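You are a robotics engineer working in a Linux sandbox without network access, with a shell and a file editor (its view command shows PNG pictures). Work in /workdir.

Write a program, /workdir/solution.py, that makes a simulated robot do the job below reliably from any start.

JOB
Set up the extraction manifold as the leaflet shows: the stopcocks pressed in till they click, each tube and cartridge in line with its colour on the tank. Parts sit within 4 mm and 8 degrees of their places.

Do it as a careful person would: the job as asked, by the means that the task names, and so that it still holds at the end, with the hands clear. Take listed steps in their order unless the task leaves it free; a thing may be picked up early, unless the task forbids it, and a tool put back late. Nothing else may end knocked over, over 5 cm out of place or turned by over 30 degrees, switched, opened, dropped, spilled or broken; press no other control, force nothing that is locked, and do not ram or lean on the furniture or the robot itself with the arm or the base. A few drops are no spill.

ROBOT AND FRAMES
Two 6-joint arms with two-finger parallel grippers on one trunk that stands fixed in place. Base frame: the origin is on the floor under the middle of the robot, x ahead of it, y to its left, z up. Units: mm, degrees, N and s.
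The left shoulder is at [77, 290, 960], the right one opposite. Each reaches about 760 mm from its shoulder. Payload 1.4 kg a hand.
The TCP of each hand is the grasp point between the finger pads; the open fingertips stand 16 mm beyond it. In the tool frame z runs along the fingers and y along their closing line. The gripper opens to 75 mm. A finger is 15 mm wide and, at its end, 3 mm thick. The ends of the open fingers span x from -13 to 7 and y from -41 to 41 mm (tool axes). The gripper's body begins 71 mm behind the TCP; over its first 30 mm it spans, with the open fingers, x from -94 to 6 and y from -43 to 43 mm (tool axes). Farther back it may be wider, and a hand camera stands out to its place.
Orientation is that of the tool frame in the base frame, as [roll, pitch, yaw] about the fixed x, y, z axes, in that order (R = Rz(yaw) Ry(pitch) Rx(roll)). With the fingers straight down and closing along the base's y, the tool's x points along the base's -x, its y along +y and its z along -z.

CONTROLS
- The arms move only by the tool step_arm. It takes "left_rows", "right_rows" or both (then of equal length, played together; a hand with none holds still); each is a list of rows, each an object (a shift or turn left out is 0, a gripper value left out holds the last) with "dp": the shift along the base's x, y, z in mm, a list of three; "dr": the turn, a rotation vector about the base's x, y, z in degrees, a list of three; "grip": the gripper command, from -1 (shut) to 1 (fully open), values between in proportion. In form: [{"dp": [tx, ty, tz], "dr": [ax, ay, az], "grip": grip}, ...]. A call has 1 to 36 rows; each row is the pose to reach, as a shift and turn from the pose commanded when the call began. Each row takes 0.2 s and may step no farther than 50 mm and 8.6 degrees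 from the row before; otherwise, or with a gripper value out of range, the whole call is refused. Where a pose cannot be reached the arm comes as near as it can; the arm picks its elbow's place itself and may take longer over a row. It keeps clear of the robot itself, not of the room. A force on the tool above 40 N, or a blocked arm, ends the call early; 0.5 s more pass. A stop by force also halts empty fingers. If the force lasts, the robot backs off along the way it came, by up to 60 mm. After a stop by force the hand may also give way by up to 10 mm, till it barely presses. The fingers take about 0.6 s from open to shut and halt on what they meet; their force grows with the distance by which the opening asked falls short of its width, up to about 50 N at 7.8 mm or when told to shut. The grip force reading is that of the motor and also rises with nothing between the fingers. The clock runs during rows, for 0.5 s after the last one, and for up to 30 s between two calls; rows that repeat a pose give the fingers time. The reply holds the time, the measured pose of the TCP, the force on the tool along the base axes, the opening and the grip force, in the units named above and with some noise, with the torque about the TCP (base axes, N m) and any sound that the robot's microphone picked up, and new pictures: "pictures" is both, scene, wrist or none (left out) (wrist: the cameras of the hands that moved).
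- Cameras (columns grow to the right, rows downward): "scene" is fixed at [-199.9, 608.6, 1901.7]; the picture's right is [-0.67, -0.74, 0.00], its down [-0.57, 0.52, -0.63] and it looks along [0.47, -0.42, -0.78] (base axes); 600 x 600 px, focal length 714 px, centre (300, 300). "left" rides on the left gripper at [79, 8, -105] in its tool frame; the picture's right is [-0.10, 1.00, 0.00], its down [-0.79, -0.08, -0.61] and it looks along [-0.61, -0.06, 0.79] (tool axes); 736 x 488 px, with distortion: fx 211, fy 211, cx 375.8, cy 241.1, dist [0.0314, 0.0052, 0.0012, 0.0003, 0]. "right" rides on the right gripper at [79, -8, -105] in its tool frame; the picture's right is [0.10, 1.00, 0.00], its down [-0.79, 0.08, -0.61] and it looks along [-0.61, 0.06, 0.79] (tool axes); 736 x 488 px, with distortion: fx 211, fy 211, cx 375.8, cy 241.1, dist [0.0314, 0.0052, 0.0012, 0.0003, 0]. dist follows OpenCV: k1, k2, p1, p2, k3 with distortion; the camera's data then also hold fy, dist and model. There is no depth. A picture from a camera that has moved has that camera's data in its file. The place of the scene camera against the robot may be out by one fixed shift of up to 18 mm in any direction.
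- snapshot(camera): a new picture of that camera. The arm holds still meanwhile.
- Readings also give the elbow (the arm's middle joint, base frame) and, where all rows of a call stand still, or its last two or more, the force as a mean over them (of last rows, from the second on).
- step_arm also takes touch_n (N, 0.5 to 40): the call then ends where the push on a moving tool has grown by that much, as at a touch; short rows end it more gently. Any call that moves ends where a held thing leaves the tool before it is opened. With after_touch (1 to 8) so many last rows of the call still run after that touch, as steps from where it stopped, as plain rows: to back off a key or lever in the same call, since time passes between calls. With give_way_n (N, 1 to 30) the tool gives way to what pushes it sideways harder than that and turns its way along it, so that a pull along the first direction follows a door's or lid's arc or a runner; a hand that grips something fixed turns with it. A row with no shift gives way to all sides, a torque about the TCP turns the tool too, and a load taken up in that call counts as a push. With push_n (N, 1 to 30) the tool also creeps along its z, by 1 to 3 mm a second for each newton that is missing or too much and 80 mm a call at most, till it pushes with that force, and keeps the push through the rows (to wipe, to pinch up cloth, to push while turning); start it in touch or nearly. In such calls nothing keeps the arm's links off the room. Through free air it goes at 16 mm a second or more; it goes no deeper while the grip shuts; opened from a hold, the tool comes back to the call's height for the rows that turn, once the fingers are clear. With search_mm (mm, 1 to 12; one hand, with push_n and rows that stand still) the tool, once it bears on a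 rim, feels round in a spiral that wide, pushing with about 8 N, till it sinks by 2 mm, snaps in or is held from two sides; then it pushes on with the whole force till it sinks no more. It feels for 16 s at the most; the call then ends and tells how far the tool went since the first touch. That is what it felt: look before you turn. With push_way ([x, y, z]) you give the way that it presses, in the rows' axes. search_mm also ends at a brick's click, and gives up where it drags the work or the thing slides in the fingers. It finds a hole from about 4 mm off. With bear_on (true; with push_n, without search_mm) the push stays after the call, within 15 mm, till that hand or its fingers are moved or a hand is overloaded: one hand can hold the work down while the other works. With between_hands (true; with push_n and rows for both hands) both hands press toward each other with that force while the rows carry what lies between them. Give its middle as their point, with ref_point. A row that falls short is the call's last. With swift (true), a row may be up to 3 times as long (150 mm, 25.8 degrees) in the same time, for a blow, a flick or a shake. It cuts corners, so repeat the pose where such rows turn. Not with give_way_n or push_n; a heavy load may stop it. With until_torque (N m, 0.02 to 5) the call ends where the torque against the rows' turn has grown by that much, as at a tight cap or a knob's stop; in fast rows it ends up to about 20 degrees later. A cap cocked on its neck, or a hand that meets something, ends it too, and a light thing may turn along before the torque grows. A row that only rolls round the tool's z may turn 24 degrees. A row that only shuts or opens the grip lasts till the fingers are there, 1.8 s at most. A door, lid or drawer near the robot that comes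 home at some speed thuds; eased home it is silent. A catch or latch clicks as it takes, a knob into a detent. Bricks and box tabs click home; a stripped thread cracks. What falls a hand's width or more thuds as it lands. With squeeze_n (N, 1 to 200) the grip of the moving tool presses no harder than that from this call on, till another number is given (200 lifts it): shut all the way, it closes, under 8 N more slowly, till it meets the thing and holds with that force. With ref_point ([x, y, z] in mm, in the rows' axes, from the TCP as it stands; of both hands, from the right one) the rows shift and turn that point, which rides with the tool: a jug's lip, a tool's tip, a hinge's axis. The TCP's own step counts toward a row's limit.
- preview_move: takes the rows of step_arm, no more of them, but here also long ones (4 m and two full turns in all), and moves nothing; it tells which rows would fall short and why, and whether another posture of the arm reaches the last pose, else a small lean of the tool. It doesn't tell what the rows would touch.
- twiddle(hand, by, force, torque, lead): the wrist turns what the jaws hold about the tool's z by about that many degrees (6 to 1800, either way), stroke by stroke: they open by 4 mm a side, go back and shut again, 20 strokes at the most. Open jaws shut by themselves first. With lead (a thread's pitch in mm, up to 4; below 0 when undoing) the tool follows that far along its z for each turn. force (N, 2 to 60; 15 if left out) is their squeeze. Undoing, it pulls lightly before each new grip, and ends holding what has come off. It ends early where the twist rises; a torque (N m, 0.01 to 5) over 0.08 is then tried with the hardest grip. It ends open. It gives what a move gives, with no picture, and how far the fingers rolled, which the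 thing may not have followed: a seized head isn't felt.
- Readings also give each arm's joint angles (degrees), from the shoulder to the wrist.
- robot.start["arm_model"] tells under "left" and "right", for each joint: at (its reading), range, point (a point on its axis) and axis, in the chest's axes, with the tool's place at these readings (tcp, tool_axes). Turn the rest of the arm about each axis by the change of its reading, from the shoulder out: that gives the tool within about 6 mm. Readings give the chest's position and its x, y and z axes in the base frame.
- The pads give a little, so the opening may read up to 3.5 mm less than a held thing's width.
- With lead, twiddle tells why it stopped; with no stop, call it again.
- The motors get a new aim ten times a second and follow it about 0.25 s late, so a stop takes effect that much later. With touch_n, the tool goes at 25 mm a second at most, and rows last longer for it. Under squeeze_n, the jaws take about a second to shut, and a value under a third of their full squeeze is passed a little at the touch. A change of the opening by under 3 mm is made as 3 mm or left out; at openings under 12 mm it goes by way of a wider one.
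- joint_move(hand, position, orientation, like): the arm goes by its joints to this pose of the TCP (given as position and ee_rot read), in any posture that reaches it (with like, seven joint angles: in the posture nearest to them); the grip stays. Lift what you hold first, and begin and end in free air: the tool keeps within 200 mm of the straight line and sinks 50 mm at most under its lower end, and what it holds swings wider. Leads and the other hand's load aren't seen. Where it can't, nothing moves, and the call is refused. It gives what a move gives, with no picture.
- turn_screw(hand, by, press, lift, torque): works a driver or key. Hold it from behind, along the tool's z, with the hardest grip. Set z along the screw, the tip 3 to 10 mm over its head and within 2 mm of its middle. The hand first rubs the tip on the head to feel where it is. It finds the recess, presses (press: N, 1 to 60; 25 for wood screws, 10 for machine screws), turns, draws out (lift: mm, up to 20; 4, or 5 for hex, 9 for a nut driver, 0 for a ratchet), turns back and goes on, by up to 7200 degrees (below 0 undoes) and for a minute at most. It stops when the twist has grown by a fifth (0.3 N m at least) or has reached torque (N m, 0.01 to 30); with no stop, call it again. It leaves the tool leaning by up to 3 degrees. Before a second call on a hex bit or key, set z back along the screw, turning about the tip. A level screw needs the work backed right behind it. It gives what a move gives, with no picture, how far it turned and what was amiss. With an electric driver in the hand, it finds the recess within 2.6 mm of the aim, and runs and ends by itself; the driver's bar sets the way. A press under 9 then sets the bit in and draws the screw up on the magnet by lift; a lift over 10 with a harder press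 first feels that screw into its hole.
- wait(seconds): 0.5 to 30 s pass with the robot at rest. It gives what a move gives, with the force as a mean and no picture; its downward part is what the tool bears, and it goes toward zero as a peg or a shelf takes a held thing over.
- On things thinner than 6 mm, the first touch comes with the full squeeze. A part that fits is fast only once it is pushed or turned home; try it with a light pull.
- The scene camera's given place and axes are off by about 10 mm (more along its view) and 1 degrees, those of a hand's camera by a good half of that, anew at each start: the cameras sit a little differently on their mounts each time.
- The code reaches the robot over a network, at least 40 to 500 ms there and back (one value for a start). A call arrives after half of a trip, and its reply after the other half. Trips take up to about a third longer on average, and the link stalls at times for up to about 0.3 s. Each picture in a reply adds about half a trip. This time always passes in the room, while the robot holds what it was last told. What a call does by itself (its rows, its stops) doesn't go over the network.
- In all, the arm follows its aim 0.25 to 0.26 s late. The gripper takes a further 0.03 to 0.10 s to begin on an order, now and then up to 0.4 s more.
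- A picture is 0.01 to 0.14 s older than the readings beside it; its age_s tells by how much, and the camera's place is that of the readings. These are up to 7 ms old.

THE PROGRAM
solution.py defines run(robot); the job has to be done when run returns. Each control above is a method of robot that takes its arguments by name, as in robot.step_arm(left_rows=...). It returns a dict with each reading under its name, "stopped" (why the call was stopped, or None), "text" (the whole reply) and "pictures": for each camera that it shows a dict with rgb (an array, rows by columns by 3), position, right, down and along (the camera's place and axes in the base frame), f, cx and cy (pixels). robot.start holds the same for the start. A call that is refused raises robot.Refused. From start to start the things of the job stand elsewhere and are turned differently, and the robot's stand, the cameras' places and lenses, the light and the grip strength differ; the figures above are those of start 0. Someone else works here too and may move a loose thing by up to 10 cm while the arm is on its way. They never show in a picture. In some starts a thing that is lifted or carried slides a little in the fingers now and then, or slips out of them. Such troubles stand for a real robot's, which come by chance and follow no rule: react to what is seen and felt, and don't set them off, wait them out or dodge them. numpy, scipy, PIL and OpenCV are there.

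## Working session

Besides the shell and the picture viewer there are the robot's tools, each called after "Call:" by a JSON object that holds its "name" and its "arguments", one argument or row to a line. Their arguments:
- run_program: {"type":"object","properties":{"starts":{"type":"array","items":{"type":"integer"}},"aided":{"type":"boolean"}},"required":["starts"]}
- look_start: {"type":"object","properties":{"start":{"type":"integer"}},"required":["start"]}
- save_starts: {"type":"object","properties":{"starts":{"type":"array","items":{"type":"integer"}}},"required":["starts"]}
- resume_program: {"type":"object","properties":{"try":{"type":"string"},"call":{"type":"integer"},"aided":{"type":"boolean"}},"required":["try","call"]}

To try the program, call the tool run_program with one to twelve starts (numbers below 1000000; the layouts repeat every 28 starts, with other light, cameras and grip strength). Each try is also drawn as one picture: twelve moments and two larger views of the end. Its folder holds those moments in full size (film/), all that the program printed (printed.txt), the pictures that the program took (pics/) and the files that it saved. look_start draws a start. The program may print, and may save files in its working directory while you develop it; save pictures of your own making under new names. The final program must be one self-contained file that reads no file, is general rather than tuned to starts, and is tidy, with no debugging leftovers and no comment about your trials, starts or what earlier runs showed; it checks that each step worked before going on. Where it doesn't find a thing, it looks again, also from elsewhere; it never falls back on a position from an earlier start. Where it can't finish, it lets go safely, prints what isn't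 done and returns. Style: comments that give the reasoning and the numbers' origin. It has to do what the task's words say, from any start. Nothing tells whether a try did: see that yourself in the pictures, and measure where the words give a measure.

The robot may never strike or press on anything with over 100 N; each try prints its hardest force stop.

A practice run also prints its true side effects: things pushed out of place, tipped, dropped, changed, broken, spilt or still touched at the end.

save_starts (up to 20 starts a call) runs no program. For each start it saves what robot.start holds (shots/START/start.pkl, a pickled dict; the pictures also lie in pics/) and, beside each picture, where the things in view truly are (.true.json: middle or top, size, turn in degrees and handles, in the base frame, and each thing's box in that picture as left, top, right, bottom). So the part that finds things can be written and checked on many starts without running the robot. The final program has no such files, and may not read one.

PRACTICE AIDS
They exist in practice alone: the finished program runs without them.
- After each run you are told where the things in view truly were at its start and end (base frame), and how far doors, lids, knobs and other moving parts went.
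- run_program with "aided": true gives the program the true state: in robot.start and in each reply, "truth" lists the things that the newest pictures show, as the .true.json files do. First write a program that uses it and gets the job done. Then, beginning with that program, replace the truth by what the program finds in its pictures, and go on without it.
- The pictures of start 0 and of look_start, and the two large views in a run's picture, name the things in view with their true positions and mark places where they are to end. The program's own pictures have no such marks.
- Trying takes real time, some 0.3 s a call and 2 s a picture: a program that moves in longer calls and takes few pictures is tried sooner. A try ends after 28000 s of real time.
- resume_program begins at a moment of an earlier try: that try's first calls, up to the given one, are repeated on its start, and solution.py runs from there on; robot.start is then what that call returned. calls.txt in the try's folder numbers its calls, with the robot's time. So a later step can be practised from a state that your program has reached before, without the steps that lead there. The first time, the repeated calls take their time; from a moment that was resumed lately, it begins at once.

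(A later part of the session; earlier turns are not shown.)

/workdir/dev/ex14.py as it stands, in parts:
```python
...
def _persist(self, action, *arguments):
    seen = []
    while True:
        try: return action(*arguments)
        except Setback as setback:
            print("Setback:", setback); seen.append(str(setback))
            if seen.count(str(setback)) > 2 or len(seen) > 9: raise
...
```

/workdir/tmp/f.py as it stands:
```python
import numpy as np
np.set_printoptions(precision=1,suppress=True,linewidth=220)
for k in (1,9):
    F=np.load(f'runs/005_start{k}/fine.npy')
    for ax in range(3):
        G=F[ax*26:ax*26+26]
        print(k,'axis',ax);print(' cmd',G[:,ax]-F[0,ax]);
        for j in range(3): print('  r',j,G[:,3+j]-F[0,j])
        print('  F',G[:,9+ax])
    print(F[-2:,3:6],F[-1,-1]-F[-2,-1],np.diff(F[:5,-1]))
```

Call:
{"name": "run_program", "arguments": {
  "starts": [1,3,5,7,9,12,14,17,20,23],
  "aided": true
}}

```text
start 1: the program ran to its end; ended at 2144 s after 1070 calls; force stops 1, the hardest at 41 N; side effects: none; picture: runs/031_start1/film.png
truly, at the start (base frame, mm): manifold tank middle [529.0, 29.0, 802.0], turned -89.0 degrees; manifold rack middle [554.0, -263.0, 803.0], turned -88.0 degrees; manifold lid middle [416.0, 339.0, 780.0], turned -83.0 degrees; collection tube middle [547.0, 295.0, 798.0], turned -83.0 degrees; collection tube middle [532.0, 414.0, 798.0], turned -83.0 degrees; collection tube middle [527.0, 454.0, 798.0], turned -83.0 degrees; collection tube middle [542.0, 335.0, 798.0], turned -83.0 degrees; collection tube middle [552.0, 255.0, 798.0], turned -83.0 degrees; collection tube middle [537.0, 374.0, 798.0], turned -83.0 degrees; extraction cartridge middle [444.0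, -246.0, 785.0], turned -88.0 degrees; extraction cartridge middle [447.0, -366.0, 785.0], turned -88.0 degrees; extraction cartridge middle [445.0, -286.0, 785.0], turned -88.0 degrees; extraction cartridge middle [442.0, -166.0, 785.0], turned -88.0 degrees; extraction cartridge middle [443.0, -206.0, 785.0], turned -88.0 degrees; extraction cartridge middle [446.0, -326.0, 785.0], turned -88.0 degrees; stopcock middle [373.0, -168.0, 768.0], turned -88.0 degrees
truly, at the end (base frame, mm): manifold tank middle [532.0, 30.0, 802.0], turned -88.0 degrees; manifold rack middle [545.0, 42.0, 803.0], turned -88.0 degrees; manifold lid middle [544.0, 40.0, 869.0], turned -88.0 degrees; collection tube middle [547.0, 295.0, 798.0], turned -83.0 degrees; collection tube middle [367.0, 36.0, 748.0], turned -162.0 degrees; collection tube middle [527.0, 454.0, 798.0], turned -83.0 degrees; collection tube middle [515.0, 244.0, 756.0], turned 8.0 degrees; collection tube middle [552.0, 255.0, 798.0], turned -83.0 degrees; collection tube middle [537.0, 374.0, 798.0], turned -83.0 degrees; extraction cartridge middle [541.0, 134.0, 937.0], turned -112.0 degrees; extraction cartridge middle [543.0, 104.0, 937.0], turned -113.0 degrees; extraction cartridge middle [452.0, -288.0, 785.0], turned -86.0 degrees; extraction cartridge middle [453.0, -167.0, 785.0], turned -89.0 degrees; extraction cartridge middle [451.0, -208.0, 785.0], turned -89.0 degrees; extraction cartridge middle [451.0, -328.0, 785.0], turned -94.0 degrees; stopcock middle [538.0, 134.0, 892.0], turned -87.0 degrees
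98 FAILED tube the tube or its place is out of reach
221 FAILED tube the right hand has met something on its way
455 RECOVERED stopcock
633 RECOVERED stopcock
850 RECOVERED stopcock
955 RECOVERED cartridge
1068 RECOVERED cartridge
real 3589

start 3: the program ran to its end; ended at 1798 s after 955 calls; force stops 0; side effects: spe cock2 is still touched; picture: runs/031_start3/film.png
truly, at the start (base frame, mm): manifold tank middle [535.0, 50.0, 802.0], turned -96.0 degrees; manifold rack middle [550.0, -246.0, 803.0], turned -91.0 degrees; manifold lid middle [409.0, 365.0, 780.0], turned -89.0 degrees; collection tube middle [535.0, 307.0, 798.0], turned -89.0 degrees; collection tube middle [533.0, 427.0, 798.0], turned -89.0 degrees; collection tube middle [533.0, 467.0, 798.0], turned -89.0 degrees; collection tube middle [535.0, 347.0, 798.0], turned -89.0 degrees; collection tube middle [536.0, 267.0, 798.0], turned -89.0 degrees; collection tube middle [534.0, 387.0, 798.0], turned -89.0 degrees; extraction cartridge middle [440.0, -225.0, 785.0], turned -91.0 degrees; extraction cartridge middle [439.0, -345.0, 785.0], turned -91.0 degrees; extraction cartridge middle [440.0, -265.0, 785.0], turned -91.0 degrees; extraction cartridge middle [441.0, -145.0, 785.0], turned -91.0 degrees; extraction cartridge middle [441.0, -185.0, 785.0], turned -91.0 degrees; extraction cartridge middle [440.0, -305.0, 785.0], turned -91.0 degrees; stopcock middle [372.0, -144.0, 768.0], turned -91.0 degrees
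truly, at the end (base frame, mm): manifold tank middle [535.0, 50.0, 802.0], turned -96.0 degrees; manifold rack middle [548.0, 59.0, 803.0], turned -96.0 degrees; manifold lid middle [549.0, 59.0, 869.0], turned -95.0 degrees; collection tube middle [555.0, 123.0, 804.0], turned 8.0 degrees; collection tube middle [533.0, 427.0, 798.0], turned -89.0 degrees; collection tube middle [533.0, 467.0, 798.0], turned -89.0 degrees; collection tube middle [535.0, 347.0, 798.0], turned -89.0 degrees; collection tube middle [507.0, 141.0, 748.0], turned -6.0 degrees; collection tube middle [534.0, 387.0, 798.0], turned -89.0 degrees; extraction cartridge middle [441.0, -225.0, 785.0], turned -91.0 degrees; extraction cartridge middle [439.0, -345.0, 785.0], turned -91.0 degrees; extraction cartridge middle [440.0, -265.0, 785.0], turned -91.0 degrees; extraction cartridge middle [441.0, -145.0, 785.0], turned -91.0 degrees; extraction cartridge middle [540.0, -35.0, 937.0], turned -34.0 degrees; extraction cartridge middle [543.0, -5.0, 937.0], turned -167.0 degrees; stopcock middle [540.0, -5.0, 892.0], turned -94.0 degrees
130 FAILED tube the tube or its place is out of reach
256 RECOVERED tube
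416 FAILED stopcock the fingers have missed the stopcock
566 RECOVERED stopcock
764 RECOVERED stopcock
882 RECOVERED cartridge
953 RECOVERED cartridge
real 3326

start 5: the program ran to its end; ended at 2536 s after 1052 calls; force stops 0; side effects: none; picture: runs/031_start5/film.png
truly, at the start (base frame, mm): manifold tank middle [513.0, 28.0, 802.0], turned -77.0 degrees; manifold rack middle [566.0, -269.0, 803.0], turned -95.0 degrees; manifold lid middle [421.0, 387.0, 780.0], turned -99.0 degrees; collection tube middle [536.0, 309.0, 798.0], turned -99.0 degrees; collection tube middle [554.0, 427.0, 798.0], turned -99.0 degrees; collection tube middle [560.0, 467.0, 798.0], turned -99.0 degrees; collection tube middle [542.0, 348.0, 798.0], turned -99.0 degrees; collection tube middle [530.0, 269.0, 798.0], turned -99.0 degrees; collection tube middle [548.0, 388.0, 798.0], turned -99.0 degrees; extraction cartridge middle [458.0, -239.0, 785.0], turned -95.0 degrees; extraction cartridge middle [447.0, -359.0, 785.0], turned -95.0 degrees; extraction cartridge middle [455.0, -279.0, 785.0], turned -95.0 degrees; extraction cartridge middle [466.0, -159.0, 785.0], turned -95.0 degrees; extraction cartridge middle [462.0, -199.0, 785.0], turned -95.0 degrees; extraction cartridge middle [451.0, -319.0, 785.0], turned -95.0 degrees; stopcock middle [397.0, -153.0, 768.0], turned -95.0 degrees
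truly, at the end (base frame, mm): manifold tank middle [514.0, 28.0, 802.0], turned -76.0 degrees; manifold rack middle [525.0, 43.0, 803.0], turned -77.0 degrees; manifold lid middle [525.0, 41.0, 869.0], turned -76.0 degrees; collection tube middle [536.0, 309.0, 798.0], turned -99.0 degrees; collection tube middle [554.0, 427.0, 798.0], turned -99.0 degrees; collection tube middle [560.0, 467.0, 798.0], turned -99.0 degrees; collection tube middle [517.0, 76.0, 804.0], turned 8.0 degrees; collection tube middle [460.0, 278.0, 798.0], turned -100.0 degrees; collection tube middle [548.0, 388.0, 798.0], turned -99.0 degrees; extraction cartridge middle [459.0, -239.0, 785.0], turned -95.0 degrees; extraction cartridge middle [503.0, 132.0, 937.0], turned -22.0 degrees; extraction cartridge middle [533.0, 8.0, 937.0], turned 78.0 degrees; extraction cartridge middle [466.0, -159.0, 785.0], turned -95.0 degrees; extraction cartridge middle [462.0, -199.0, 785.0], turned -95.0 degrees; extraction cartridge middle [451.0, -319.0, 785.0], turned -95.0 degrees; stopcock middle [499.0, 132.0, 892.0], turned -76.0 degrees
117 FAILED tube the lid is not found
261 RECOVERED tube
415 RECOVERED stopcock
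663 RECOVERED stopcock
840 FAILED stopcock the stopcock is not found
941 RECOVERED cartridge
1048 RECOVERED cartridge
real 3702

start 7: the program ran to its end; ended at 2034 s after 926 calls; force stops 0; side effects: none; picture: runs/031_start7/film.png
truly, at the start (base frame, mm): manifold tank middle [541.0, 49.0, 802.0], turned -84.0 degrees; manifold rack middle [562.0, -284.0, 803.0], turned -91.0 degrees; manifold lid middle [404.0, 364.0, 780.0], turned -90.0 degrees; collection tube middle [529.0, 304.0, 798.0], turned -90.0 degrees; collection tube middle [529.0, 424.0, 798.0], turned -90.0 degrees; collection tube middle [529.0, 464.0, 798.0], turned -90.0 degrees; collection tube middle [529.0, 344.0, 798.0], turned -90.0 degrees; collection tube middle [530.0, 264.0, 798.0], turned -90.0 degrees; collection tube middle [529.0, 384.0, 798.0], turned -90.0 degrees; extraction cartridge middle [453.0, -262.0, 785.0], turned -91.0 degrees; extraction cartridge middle [450.0, -382.0, 785.0], turned -91.0 degrees; extraction cartridge middle [452.0, -302.0, 785.0], turned -91.0 degrees; extraction cartridge middle [455.0, -182.0, 785.0], turned -91.0 degrees; extraction cartridge middle [454.0, -222.0, 785.0], turned -91.0 degrees; extraction cartridge middle [451.0, -342.0, 785.0], turned -91.0 degrees; stopcock middle [386.0, -180.0, 768.0], turned -91.0 degrees
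truly, at the end (base frame, mm): manifold tank middle [540.0, 48.0, 802.0], turned -84.0 degrees; manifold rack middle [551.0, 59.0, 803.0], turned -85.0 degrees; manifold lid middle [551.0, 59.0, 869.0], turned -85.0 degrees; collection tube middle [529.0, 304.0, 798.0], turned -90.0 degrees; collection tube middle [529.0, 424.0, 798.0], turned -90.0 degrees; collection tube middle [529.0, 464.0, 798.0], turned -90.0 degrees; collection tube middle [548.0, 92.0, 804.0], turned -106.0 degrees; collection tube middle [503.0, 288.0, 756.0], turned -179.0 degrees; collection tube middle [529.0, 384.0, 798.0], turned -90.0 degrees; extraction cartridge middle [545.0, 123.0, 937.0], turned 86.0 degrees; extraction cartridge middle [450.0, -382.0, 785.0], turned -91.0 degrees; extraction cartridge middle [548.0, 93.0, 937.0], turned 151.0 degrees; extraction cartridge middle [455.0, -182.0, 785.0], turned -91.0 degrees; extraction cartridge middle [454.0, -222.0, 785.0], turned -91.0 degrees; extraction cartridge middle [451.0, -342.0, 785.0], turned -91.0 degrees; stopcock middle [542.0, 123.0, 892.0], turned -85.0 degrees
110 FAILED tube the tube or its place is out of reach
239 RECOVERED tube
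405 RECOVERED stopcock
567 RECOVERED stopcock
712 FAILED stopcock the stopcock is not where it should be
825 RECOVERED cartridge
924 RECOVERED cartridge
real 3295

start 9: the program ran to its end; ended at 2491 s after 1029 calls; force stops 0; side effects: none; picture: runs/031_start9/film.png
truly, at the start (base frame, mm): manifold tank middle [535.0, 48.0, 802.0], turned -109.0 degrees; manifold rack middle [539.0, -271.0, 803.0], turned -88.0 degrees; manifold lid middle [425.0, 361.0, 780.0], turned -88.0 degrees; collection tube middle [553.0, 306.0, 798.0], turned -88.0 degrees; collection tube middle [548.0, 426.0, 798.0], turned -88.0 degrees; collection tube middle [547.0, 466.0, 798.0], turned -88.0 degrees; collection tube middle [551.0, 346.0, 798.0], turned -88.0 degrees; collection tube middle [554.0, 266.0, 798.0], turned -88.0 degrees; collection tube middle [550.0, 386.0, 798.0], turned -88.0 degrees; extraction cartridge middle [429.0, -255.0, 785.0], turned -88.0 degrees; extraction cartridge middle [433.0, -375.0, 785.0], turned -88.0 degrees; extraction cartridge middle [430.0, -295.0, 785.0], turned -88.0 degrees; extraction cartridge middle [426.0, -175.0, 785.0], turned -88.0 degrees; extraction cartridge middle [427.0, -215.0, 785.0], turned -88.0 degrees; extraction cartridge middle [432.0, -335.0, 785.0], turned -88.0 degrees; stopcock middle [357.0, -178.0, 768.0], turned -88.0 degrees
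truly, at the end (base frame, mm): manifold tank middle [534.0, 48.0, 802.0], turned -108.0 degrees; manifold rack middle [550.0, 55.0, 803.0], turned -109.0 degrees; manifold lid middle [550.0, 54.0, 869.0], turned -108.0 degrees; collection tube middle [579.0, 145.0, 804.0], turned 0.0 degrees; collection tube middle [548.0, 426.0, 798.0], turned -88.0 degrees; collection tube middle [547.0, 466.0, 798.0], turned -88.0 degrees; collection tube middle [560.0, 88.0, 804.0], turned 2.0 degrees; collection tube middle [554.0, 266.0, 798.0], turned -88.0 degrees; collection tube middle [550.0, 386.0, 798.0], turned -88.0 degrees; extraction cartridge middle [446.0, -277.0, 785.0], turned -86.0 degrees; extraction cartridge middle [450.0, -397.0, 785.0], turned -77.0 degrees; extraction cartridge middle [448.0, -317.0, 786.0], turned -84.0 degrees; extraction cartridge middle [444.0, -195.0, 785.0], turned -99.0 degrees; extraction cartridge middle [521.0, -36.0, 937.0], turned -75.0 degrees; extraction cartridge middle [416.0, -201.0, 756.0], turned 4.0 degrees; stopcock middle [575.0, 144.0, 892.0], turned -108.0 degrees
143 RECOVERED tube
263 RECOVERED tube
497 RECOVERED stopcock
630 FAILED stopcock the stopcock is not where it should be
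801 RECOVERED stopcock
856 FAILED cartridge the cartridge is not where it should be
1027 RECOVERED cartridge
real 3627

start 12: the program ran to its end; ended at 1933 s after 919 calls; force stops 0; side effects: none; picture: runs/031_start12/film.png
truly, at the start (base frame, mm): manifold tank middle [548.0, 64.0, 802.0], turned -90.0 degrees; manifold rack middle [542.0, -272.0, 803.0], turned -93.0 degrees; manifold lid middle [410.0, 370.0, 780.0], turned -90.0 degrees; collection tube middle [535.0, 311.0, 798.0], turned -90.0 degrees; collection tube middle [535.0, 431.0, 798.0], turned -90.0 degrees; collection tube middle [534.0, 471.0, 798.0], turned -90.0 degrees; collection tube middle [535.0, 351.0, 798.0], turned -90.0 degrees; collection tube middle [535.0, 271.0, 798.0], turned -90.0 degrees; collection tube middle [535.0, 391.0, 798.0], turned -90.0 degrees; extraction cartridge middle [434.0, -245.0, 785.0], turned -93.0 degrees; extraction cartridge middle [427.0, -365.0, 785.0], turned -93.0 degrees; extraction cartridge middle [431.0, -285.0, 785.0], turned -93.0 degrees; extraction cartridge middle [438.0, -166.0, 785.0], turned -93.0 degrees; extraction cartridge middle [436.0, -205.0, 785.0], turned -93.0 degrees; extraction cartridge middle [429.0, -325.0, 785.0], turned -93.0 degrees; stopcock middle [369.0, -162.0, 768.0], turned -93.0 degrees
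truly, at the end (base frame, mm): manifold tank middle [594.0, 83.0, 802.0], turned -75.0 degrees; manifold rack middle [604.0, 97.0, 803.0], turned -76.0 degrees; manifold lid middle [610.0, 98.0, 873.0], turned -75.0 degrees; collection tube middle [582.0, 188.0, 804.0], turned -40.0 degrees; collection tube middle [535.0, 431.0, 798.0], turned -90.0 degrees; collection tube middle [534.0, 471.0, 798.0], turned -90.0 degrees; collection tube middle [535.0, 351.0, 798.0], turned -90.0 degrees; collection tube middle [620.0, 34.0, 804.0], turned 101.0 degrees; collection tube middle [535.0, 391.0, 798.0], turned -90.0 degrees; extraction cartridge middle [575.0, 187.0, 941.0], turned -73.0 degrees; extraction cartridge middle [427.0, -365.0, 785.0], turned -93.0 degrees; extraction cartridge middle [397.0, -224.0, 758.0], turned 162.0 degrees; extraction cartridge middle [438.0, -165.0, 785.0], turned -93.0 degrees; extraction cartridge middle [436.0, -205.0, 785.0], turned -93.0 degrees; extraction cartridge middle [429.0, -324.0, 786.0], turned -93.0 degrees; stopcock middle [580.0, 187.0, 896.0], turned -75.0 degrees
165 RECOVERED tube
282 RECOVERED tube
439 RECOVERED stopcock
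594 RECOVERED stopcock
740 FAILED stopcock the stopcock is not found
890 RECOVERED cartridge
918 FAILED cartridge the cartridge or its place is out of reach
real 3200

start 14: the program ran to its end; ended at 2144 s after 1043 calls; force stops 0; side effects: none; picture: runs/031_start14/film.png
truly, at the start (base frame, mm): manifold tank middle [522.0, 55.0, 802.0], turned -108.0 degrees; manifold rack middle [595.0, -240.0, 803.0], turned -86.0 degrees; manifold lid middle [471.0, 378.0, 780.0], turned -95.0 degrees; collection tube middle [590.0, 307.0, 798.0], turned -95.0 degrees; collection tube middle [601.0, 427.0, 798.0], turned -95.0 degrees; collection tube middle [604.0, 467.0, 798.0], turned -95.0 degrees; collection tube middle [593.0, 347.0, 798.0], turned -95.0 degrees; collection tube middle [586.0, 268.0, 798.0], turned -95.0 degrees; collection tube middle [597.0, 387.0, 798.0], turned -95.0 degrees; extraction cartridge middle [484.0, -228.0, 785.0], turned -86.0 degrees; extraction cartridge middle [492.0, -348.0, 785.0], turned -86.0 degrees; extraction cartridge middle [486.0, -268.0, 785.0], turned -86.0 degrees; extraction cartridge middle [478.0, -148.0, 785.0], turned -86.0 degrees; extraction cartridge middle [481.0, -188.0, 785.0], turned -86.0 degrees; extraction cartridge middle [489.0, -308.0, 785.0], turned -86.0 degrees; stopcock middle [409.0, -153.0, 768.0], turned -86.0 degrees
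truly, at the end (base frame, mm): manifold tank middle [523.0, 56.0, 802.0], turned -108.0 degrees; manifold rack middle [538.0, 62.0, 803.0], turned -109.0 degrees; manifold lid middle [539.0, 64.0, 869.0], turned -107.0 degrees; collection tube middle [566.0, 360.0, 756.0], turned 175.0 degrees; collection tube middle [601.0, 427.0, 798.0], turned -95.0 degrees; collection tube middle [604.0, 467.0, 798.0], turned -95.0 degrees; collection tube middle [594.0, 347.0, 798.0], turned -95.0 degrees; collection tube middle [509.0, -27.0, 804.0], turned 114.0 degrees; collection tube middle [597.0, 387.0, 798.0], turned -95.0 degrees; extraction cartridge middle [567.0, 153.0, 937.0], turned 89.0 degrees; extraction cartridge middle [558.0, 125.0, 937.0], turned -5.0 degrees; extraction cartridge middle [487.0, -268.0, 785.0], turned -86.0 degrees; extraction cartridge middle [478.0, -148.0, 785.0], turned -86.0 degrees; extraction cartridge middle [481.0, -188.0, 785.0], turned -86.0 degrees; extraction cartridge middle [490.0, -308.0, 785.0], turned -86.0 degrees; stopcock middle [562.0, 155.0, 892.0], turned -106.0 degrees
188 RECOVERED tube
235 FAILED tube the tube or its place is out of reach
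461 RECOVERED stopcock
634 RECOVERED stopcock
827 FAILED stopcock the stopcock is not found
939 RECOVERED cartridge
1041 RECOVERED cartridge
real 3396

start 17: the program ran to its end; ended at 1811 s after 974 calls; force stops 1, the hardest at 42 N; side effects: none; picture: runs/031_start17/film.png
truly, at the start (base frame, mm): manifold tank middle [537.0, 59.0, 802.0], turned -96.0 degrees; manifold rack middle [595.0, -287.0, 803.0], turned -97.0 degrees; manifold lid middle [457.0, 368.0, 780.0], turned -90.0 degrees; collection tube middle [581.0, 307.0, 798.0], turned -90.0 degrees; collection tube middle [582.0, 427.0, 798.0], turned -90.0 degrees; collection tube middle [583.0, 467.0, 798.0], turned -90.0 degrees; collection tube middle [582.0, 347.0, 798.0], turned -90.0 degrees; collection tube middle [581.0, 267.0, 798.0], turned -90.0 degrees; collection tube middle [582.0, 387.0, 798.0], turned -90.0 degrees; extraction cartridge middle [488.0, -254.0, 785.0], turned -97.0 degrees; extraction cartridge middle [474.0, -373.0, 785.0], turned -97.0 degrees; extraction cartridge middle [483.0, -294.0, 785.0], turned -97.0 degrees; extraction cartridge middle [497.0, -175.0, 785.0], turned -97.0 degrees; extraction cartridge middle [493.0, -214.0, 785.0], turned -97.0 degrees; extraction cartridge middle [478.0, -334.0, 785.0], turned -97.0 degrees; stopcock middle [429.0, -167.0, 768.0], turned -97.0 degrees
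truly, at the end (base frame, mm): manifold tank middle [537.0, 59.0, 802.0], turned -96.0 degrees; manifold rack middle [551.0, 70.0, 803.0], turned -96.0 degrees; manifold lid middle [550.0, 70.0, 869.0], turned -96.0 degrees; collection tube middle [561.0, 164.0, 804.0], turned -157.0 degrees; collection tube middle [582.0, 427.0, 798.0], turned -90.0 degrees; collection tube middle [583.0, 467.0, 798.0], turned -90.0 degrees; collection tube middle [555.0, 103.0, 804.0], turned 163.0 degrees; collection tube middle [581.0, 267.0, 798.0], turned -90.0 degrees; collection tube middle [582.0, 387.0, 798.0], turned -90.0 degrees; extraction cartridge middle [488.0, -254.0, 785.0], turned -97.0 degrees; extraction cartridge middle [560.0, 164.0, 937.0], turned -176.0 degrees; extraction cartridge middle [554.0, 104.0, 937.0], turned 175.0 degrees; extraction cartridge middle [497.0, -175.0, 785.0], turned -97.0 degrees; extraction cartridge middle [493.0, -214.0, 785.0], turned -97.0 degrees; extraction cartridge middle [478.0, -334.0, 785.0], turned -97.0 degrees; stopcock middle [556.0, 164.0, 892.0], turned -96.0 degrees
145 RECOVERED tube
217 RECOVERED tube
431 RECOVERED stopcock
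637 RECOVERED stopcock
760 RECOVERED stopcock
863 RECOVERED cartridge
972 RECOVERED cartridge
real 2916

start 20: the program ran to its end; ended at 1693 s after 847 calls; force stops 0; side effects: none; picture: runs/031_start20/film.png
truly, at the start (base frame, mm): manifold tank middle [551.0, 49.0, 802.0], turned -114.0 degrees; manifold rack middle [548.0, -282.0, 803.0], turned -97.0 degrees; manifold lid middle [416.0, 359.0, 780.0], turned -86.0 degrees; collection tube middle [545.0, 308.0, 798.0], turned -86.0 degrees; collection tube middle [537.0, 427.0, 798.0], turned -86.0 degrees; collection tube middle [534.0, 467.0, 798.0], turned -86.0 degrees; collection tube middle [542.0, 347.0, 798.0], turned -86.0 degrees; collection tube middle [547.0, 268.0, 798.0], turned -86.0 degrees; collection tube middle [539.0, 387.0, 798.0], turned -86.0 degrees; extraction cartridge middle [441.0, -249.0, 785.0], turned -97.0 degrees; extraction cartridge middle [428.0, -368.0, 785.0], turned -97.0 degrees; extraction cartridge middle [437.0, -289.0, 785.0], turned -97.0 degrees; extraction cartridge middle [451.0, -170.0, 785.0], turned -97.0 degrees; extraction cartridge middle [446.0, -209.0, 785.0], turned -97.0 degrees; extraction cartridge middle [432.0, -328.0, 785.0], turned -97.0 degrees; stopcock middle [382.0, -162.0, 768.0], turned -97.0 degrees
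truly, at the end (base frame, mm): manifold tank middle [551.0, 49.0, 802.0], turned -114.0 degrees; manifold rack middle [569.0, 55.0, 803.0], turned -114.0 degrees; manifold lid middle [569.0, 55.0, 869.0], turned -113.0 degrees; collection tube middle [545.0, 308.0, 798.0], turned -86.0 degrees; collection tube middle [537.0, 427.0, 798.0], turned -86.0 degrees; collection tube middle [534.0, 467.0, 798.0], turned -86.0 degrees; collection tube middle [556.0, 24.0, 804.0], turned -179.0 degrees; collection tube middle [547.0, 268.0, 798.0], turned -86.0 degrees; collection tube middle [531.0, -32.0, 804.0], turned 160.0 degrees; extraction cartridge middle [442.0, -249.0, 785.0], turned -97.0 degrees; extraction cartridge middle [594.0, 114.0, 937.0], turned -53.0 degrees; extraction cartridge middle [555.0, 24.0, 937.0], turned -99.0 degrees; extraction cartridge middle [451.0, -170.0, 785.0], turned -97.0 degrees; extraction cartridge middle [446.0, -209.0, 785.0], turned -97.0 degrees; extraction cartridge middle [432.0, -329.0, 785.0], turned -97.0 degrees; stopcock middle [590.0, 116.0, 892.0], turned -114.0 degrees
195 RECOVERED tube
268 RECOVERED tube
467 RECOVERED stopcock
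629 RECOVERED stopcock
682 FAILED stopcock the left hand has met something on its way
739 RECOVERED cartridge
845 RECOVERED cartridge
real 2793

start 23: the program ran to its end; ended at 1673 s after 888 calls; force stops 0; side effects: spe cock2 on the floor; picture: runs/031_start23/film.png
truly, at the start (base frame, mm): manifold tank middle [518.0, 36.0, 802.0], turned -77.0 degrees; manifold rack middle [598.0, -273.0, 803.0], turned -89.0 degrees; manifold lid middle [463.0, 375.0, 780.0], turned -97.0 degrees; collection tube middle [580.0, 300.0, 798.0], turned -97.0 degrees; collection tube middle [594.0, 420.0, 798.0], turned -97.0 degrees; collection tube middle [599.0, 459.0, 798.0], turned -97.0 degrees; collection tube middle [584.0, 340.0, 798.0], turned -97.0 degrees; collection tube middle [575.0, 261.0, 798.0], turned -97.0 degrees; collection tube middle [589.0, 380.0, 798.0], turned -97.0 degrees; extraction cartridge middle [488.0, -256.0, 785.0], turned -89.0 degrees; extraction cartridge middle [491.0, -376.0, 785.0], turned -89.0 degrees; extraction cartridge middle [489.0, -296.0, 785.0], turned -89.0 degrees; extraction cartridge middle [486.0, -176.0, 785.0], turned -89.0 degrees; extraction cartridge middle [487.0, -216.0, 785.0], turned -89.0 degrees; extraction cartridge middle [490.0, -336.0, 785.0], turned -89.0 degrees; stopcock middle [417.0, -178.0, 768.0], turned -89.0 degrees
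truly, at the end (base frame, mm): manifold tank middle [518.0, 36.0, 802.0], turned -77.0 degrees; manifold rack middle [529.0, 49.0, 803.0], turned -77.0 degrees; manifold lid middle [527.0, 50.0, 869.0], turned -77.0 degrees; collection tube middle [508.0, 140.0, 804.0], turned -90.0 degrees; collection tube middle [594.0, 420.0, 798.0], turned -97.0 degrees; collection tube middle [599.0, 459.0, 798.0], turned -97.0 degrees; collection tube middle [537.0, 15.0, 804.0], turned -147.0 degrees; collection tube middle [575.0, 261.0, 798.0], turned -97.0 degrees; collection tube middle [589.0, 380.0, 798.0], turned -97.0 degrees; extraction cartridge middle [491.0, -78.0, 748.0], turned -8.0 degrees; extraction cartridge middle [491.0, -376.0, 785.0], turned -89.0 degrees; extraction cartridge middle [489.0, -296.0, 785.0], turned -89.0 degrees; extraction cartridge middle [486.0, -176.0, 785.0], turned -89.0 degrees; extraction cartridge middle [487.0, -216.0, 785.0], turned -89.0 degrees; extraction cartridge middle [541.0, -12.0, 937.0], turned 113.0 degrees; stopcock middle [537.0, -13.0, 892.0], turned -78.0 degrees
135 RECOVERED tube
255 RECOVERED tube
451 RECOVERED stopcock
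543 FAILED stopcock the stopcock is not found
749 RECOVERED stopcock
779 FAILED cartridge the cartridge or its place is out of reach
886 RECOVERED cartridge
real 2755
```

```bash
cd /workdir/runs; grep '\* release\|!!\|\* plan lid\|\* lower lid\|dropped' 031_start12/log.txt | sed 's/ real.*//; s/Setback: //' | cut -c1-150 | head -70
```

```text
69 * release lid  rack [0. 0. 0. 0. 0. 0.]
89 * dropped tube 14 [480.  222.8 812.4]
90 !! the tube has slipped out of the fingers
117 !! the fingers have missed the tube
163 * release lid  rack [-0.7 -0.4 -0.7 -0.1 -0.3  0.3]
165 !! RECOVERED tube
183 * dropped tube 13 [467.9 215.3 802.5]
184 !! the tube has slipped out of the fingers
228 * release lid  rack [-0.6 -0.4 -0.7 -0.1 -0.3  0.3]
228 !! the tube had to be laid elsewhere first
280 * release lid  rack [-0.4 -0.5 -0.7 -0.1 -0.4 -0. ]
282 !! RECOVERED tube
282 * plan lid 8 left (80, 35) seat fall 0 room [8. 8.] slack [259.9  38.8]
316 * lower lid 3.0 [ 0.1 -0.1  2.  -0.1  0.2 -0.1] [ 0.  -0.1 -1.8]
319 * lower lid 0.8 [-0.3 -0.6 -0.2 -0.   0.1  0.1] [ 2.7 -1.4  1.1]
321 * release lid [ 0.  0.  0. -0.  0. -0.] rack [-0.6 -0.5 -0.6 -0.1 -0.3  0.1]
341 * dropped stopcock 15 [369.9 -22.5 790.3]
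342 !! the stopcock has slipped out of the fingers
388 * release lid [ 0.3 -0.4 -1.  -0.2  0.1 -0.4] rack [-0.6 -0.5 -0.6 -0.1 -0.3  0.1]
390 !! the stopcock sits 0.8 mm and 64.0 degrees off
437 * release lid [-0.1 -0.6 -1.  -0.2  0.1 -0.5] rack [-0.6 -0.5 -0.6 -0.2 -0.4  0.1]
439 !! RECOVERED stopcock
456 * dropped stopcock 16 [ 328.6 -130.   779.8]
457 !! the stopcock has slipped out of the fingers
538 * release lid [-1.6 -1.3 -0.8 -0.2 -0.2  0.1] rack [-0.6 -0.5 -0.4 -0.2 -0.4  0.1]
540 !! the stopcock sits 1.3 mm and 59.9 degrees off
592 * release lid [-1.9 -1.3 -0.8 -0.2 -0.2  0. ] rack [-0.7 -0.6 -0.4 -0.2 -0.3  0.1]
594 !! RECOVERED stopcock
610 * dropped stopcock 17 [ 325.5 -152.7  778.1]
611 !! the stopcock has slipped out of the fingers
655 * release lid [-1.2 -0.7 -0.8 -0.2 -0.2  0. ] rack [-0.8 -0.6 -0.3 -0.2 -0.3  0.1]
657 !! the stopcock sits 1.4 mm and 51.3 degrees off
708 * release lid [-0.8  0.2 -0.9 -0.2 -0.3  0. ] rack [-0.7 -0.6 -0.3 -0.2 -0.3  0. ]
710 !! the stopcock is not where it should be
720 !! the stopcock is not found
730 !! the stopcock is not found
740 !! the stopcock is not found
740 !! FAILED stopcock the stopcock is not found
749 !! the tank is not where it should be
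752 * dropped cartridge 23 [ 375.2 -344.8  888.5]
753 !! the cartridge has slipped out of the fingers
781 !! the fingers have missed the cartridge
816 * release lid [ 1.3  0.6 -0.8 -0.1 -0.3  0.2] rack [-0.6 -0.7 -0.3 -0.1 -0.4  0. ]
816 !! the cartridge had to be laid elsewhere first
888 * release lid [ 2.4  0.8 -0.7 -0.1 -0.4 -0. ] rack [-0.6 -0.7 -0.3 -0.1 -0.4  0. ]
890 !! RECOVERED cartridge
906 * dropped cartridge 24 [ 388.  -217.6  840.1]
907 !! the cartridge has slipped out of the fingers
918 !! the cartridge or its place is out of reach
918 !! the cartridge or its place is out of reach
918 !! the cartridge or its place is out of reach
918 !! FAILED cartridge the cartridge or its place is out of reach
```

```bash
cd /workdir; ls; wc -l src/*.py; cat mk.sh; ls runs 2>/dev/null | tail -5; ls -d */ 
```

```text
__pycache__
dev
mk.sh
pics
runs
shots
solution.py
src
start0
tmp
    92 src/a_head.py
   247 src/b_shape.py
   157 src/c_things.py
   560 src/d_world.py
   201 src/e_hand.py
   612 src/f_job.py
  1869 total
#!/bin/sh
cd /workdir; cat src/*.py > solution.py; for f in "$@"; do cat dev/$f.py >> solution.py; done; python -m py_compile solution.py && wc -l solution.py
031_start23
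031_start3
031_start5
031_start7
031_start9
__pycache__/
dev/
pics/
runs/
shots/
src/
start0/
tmp/
```

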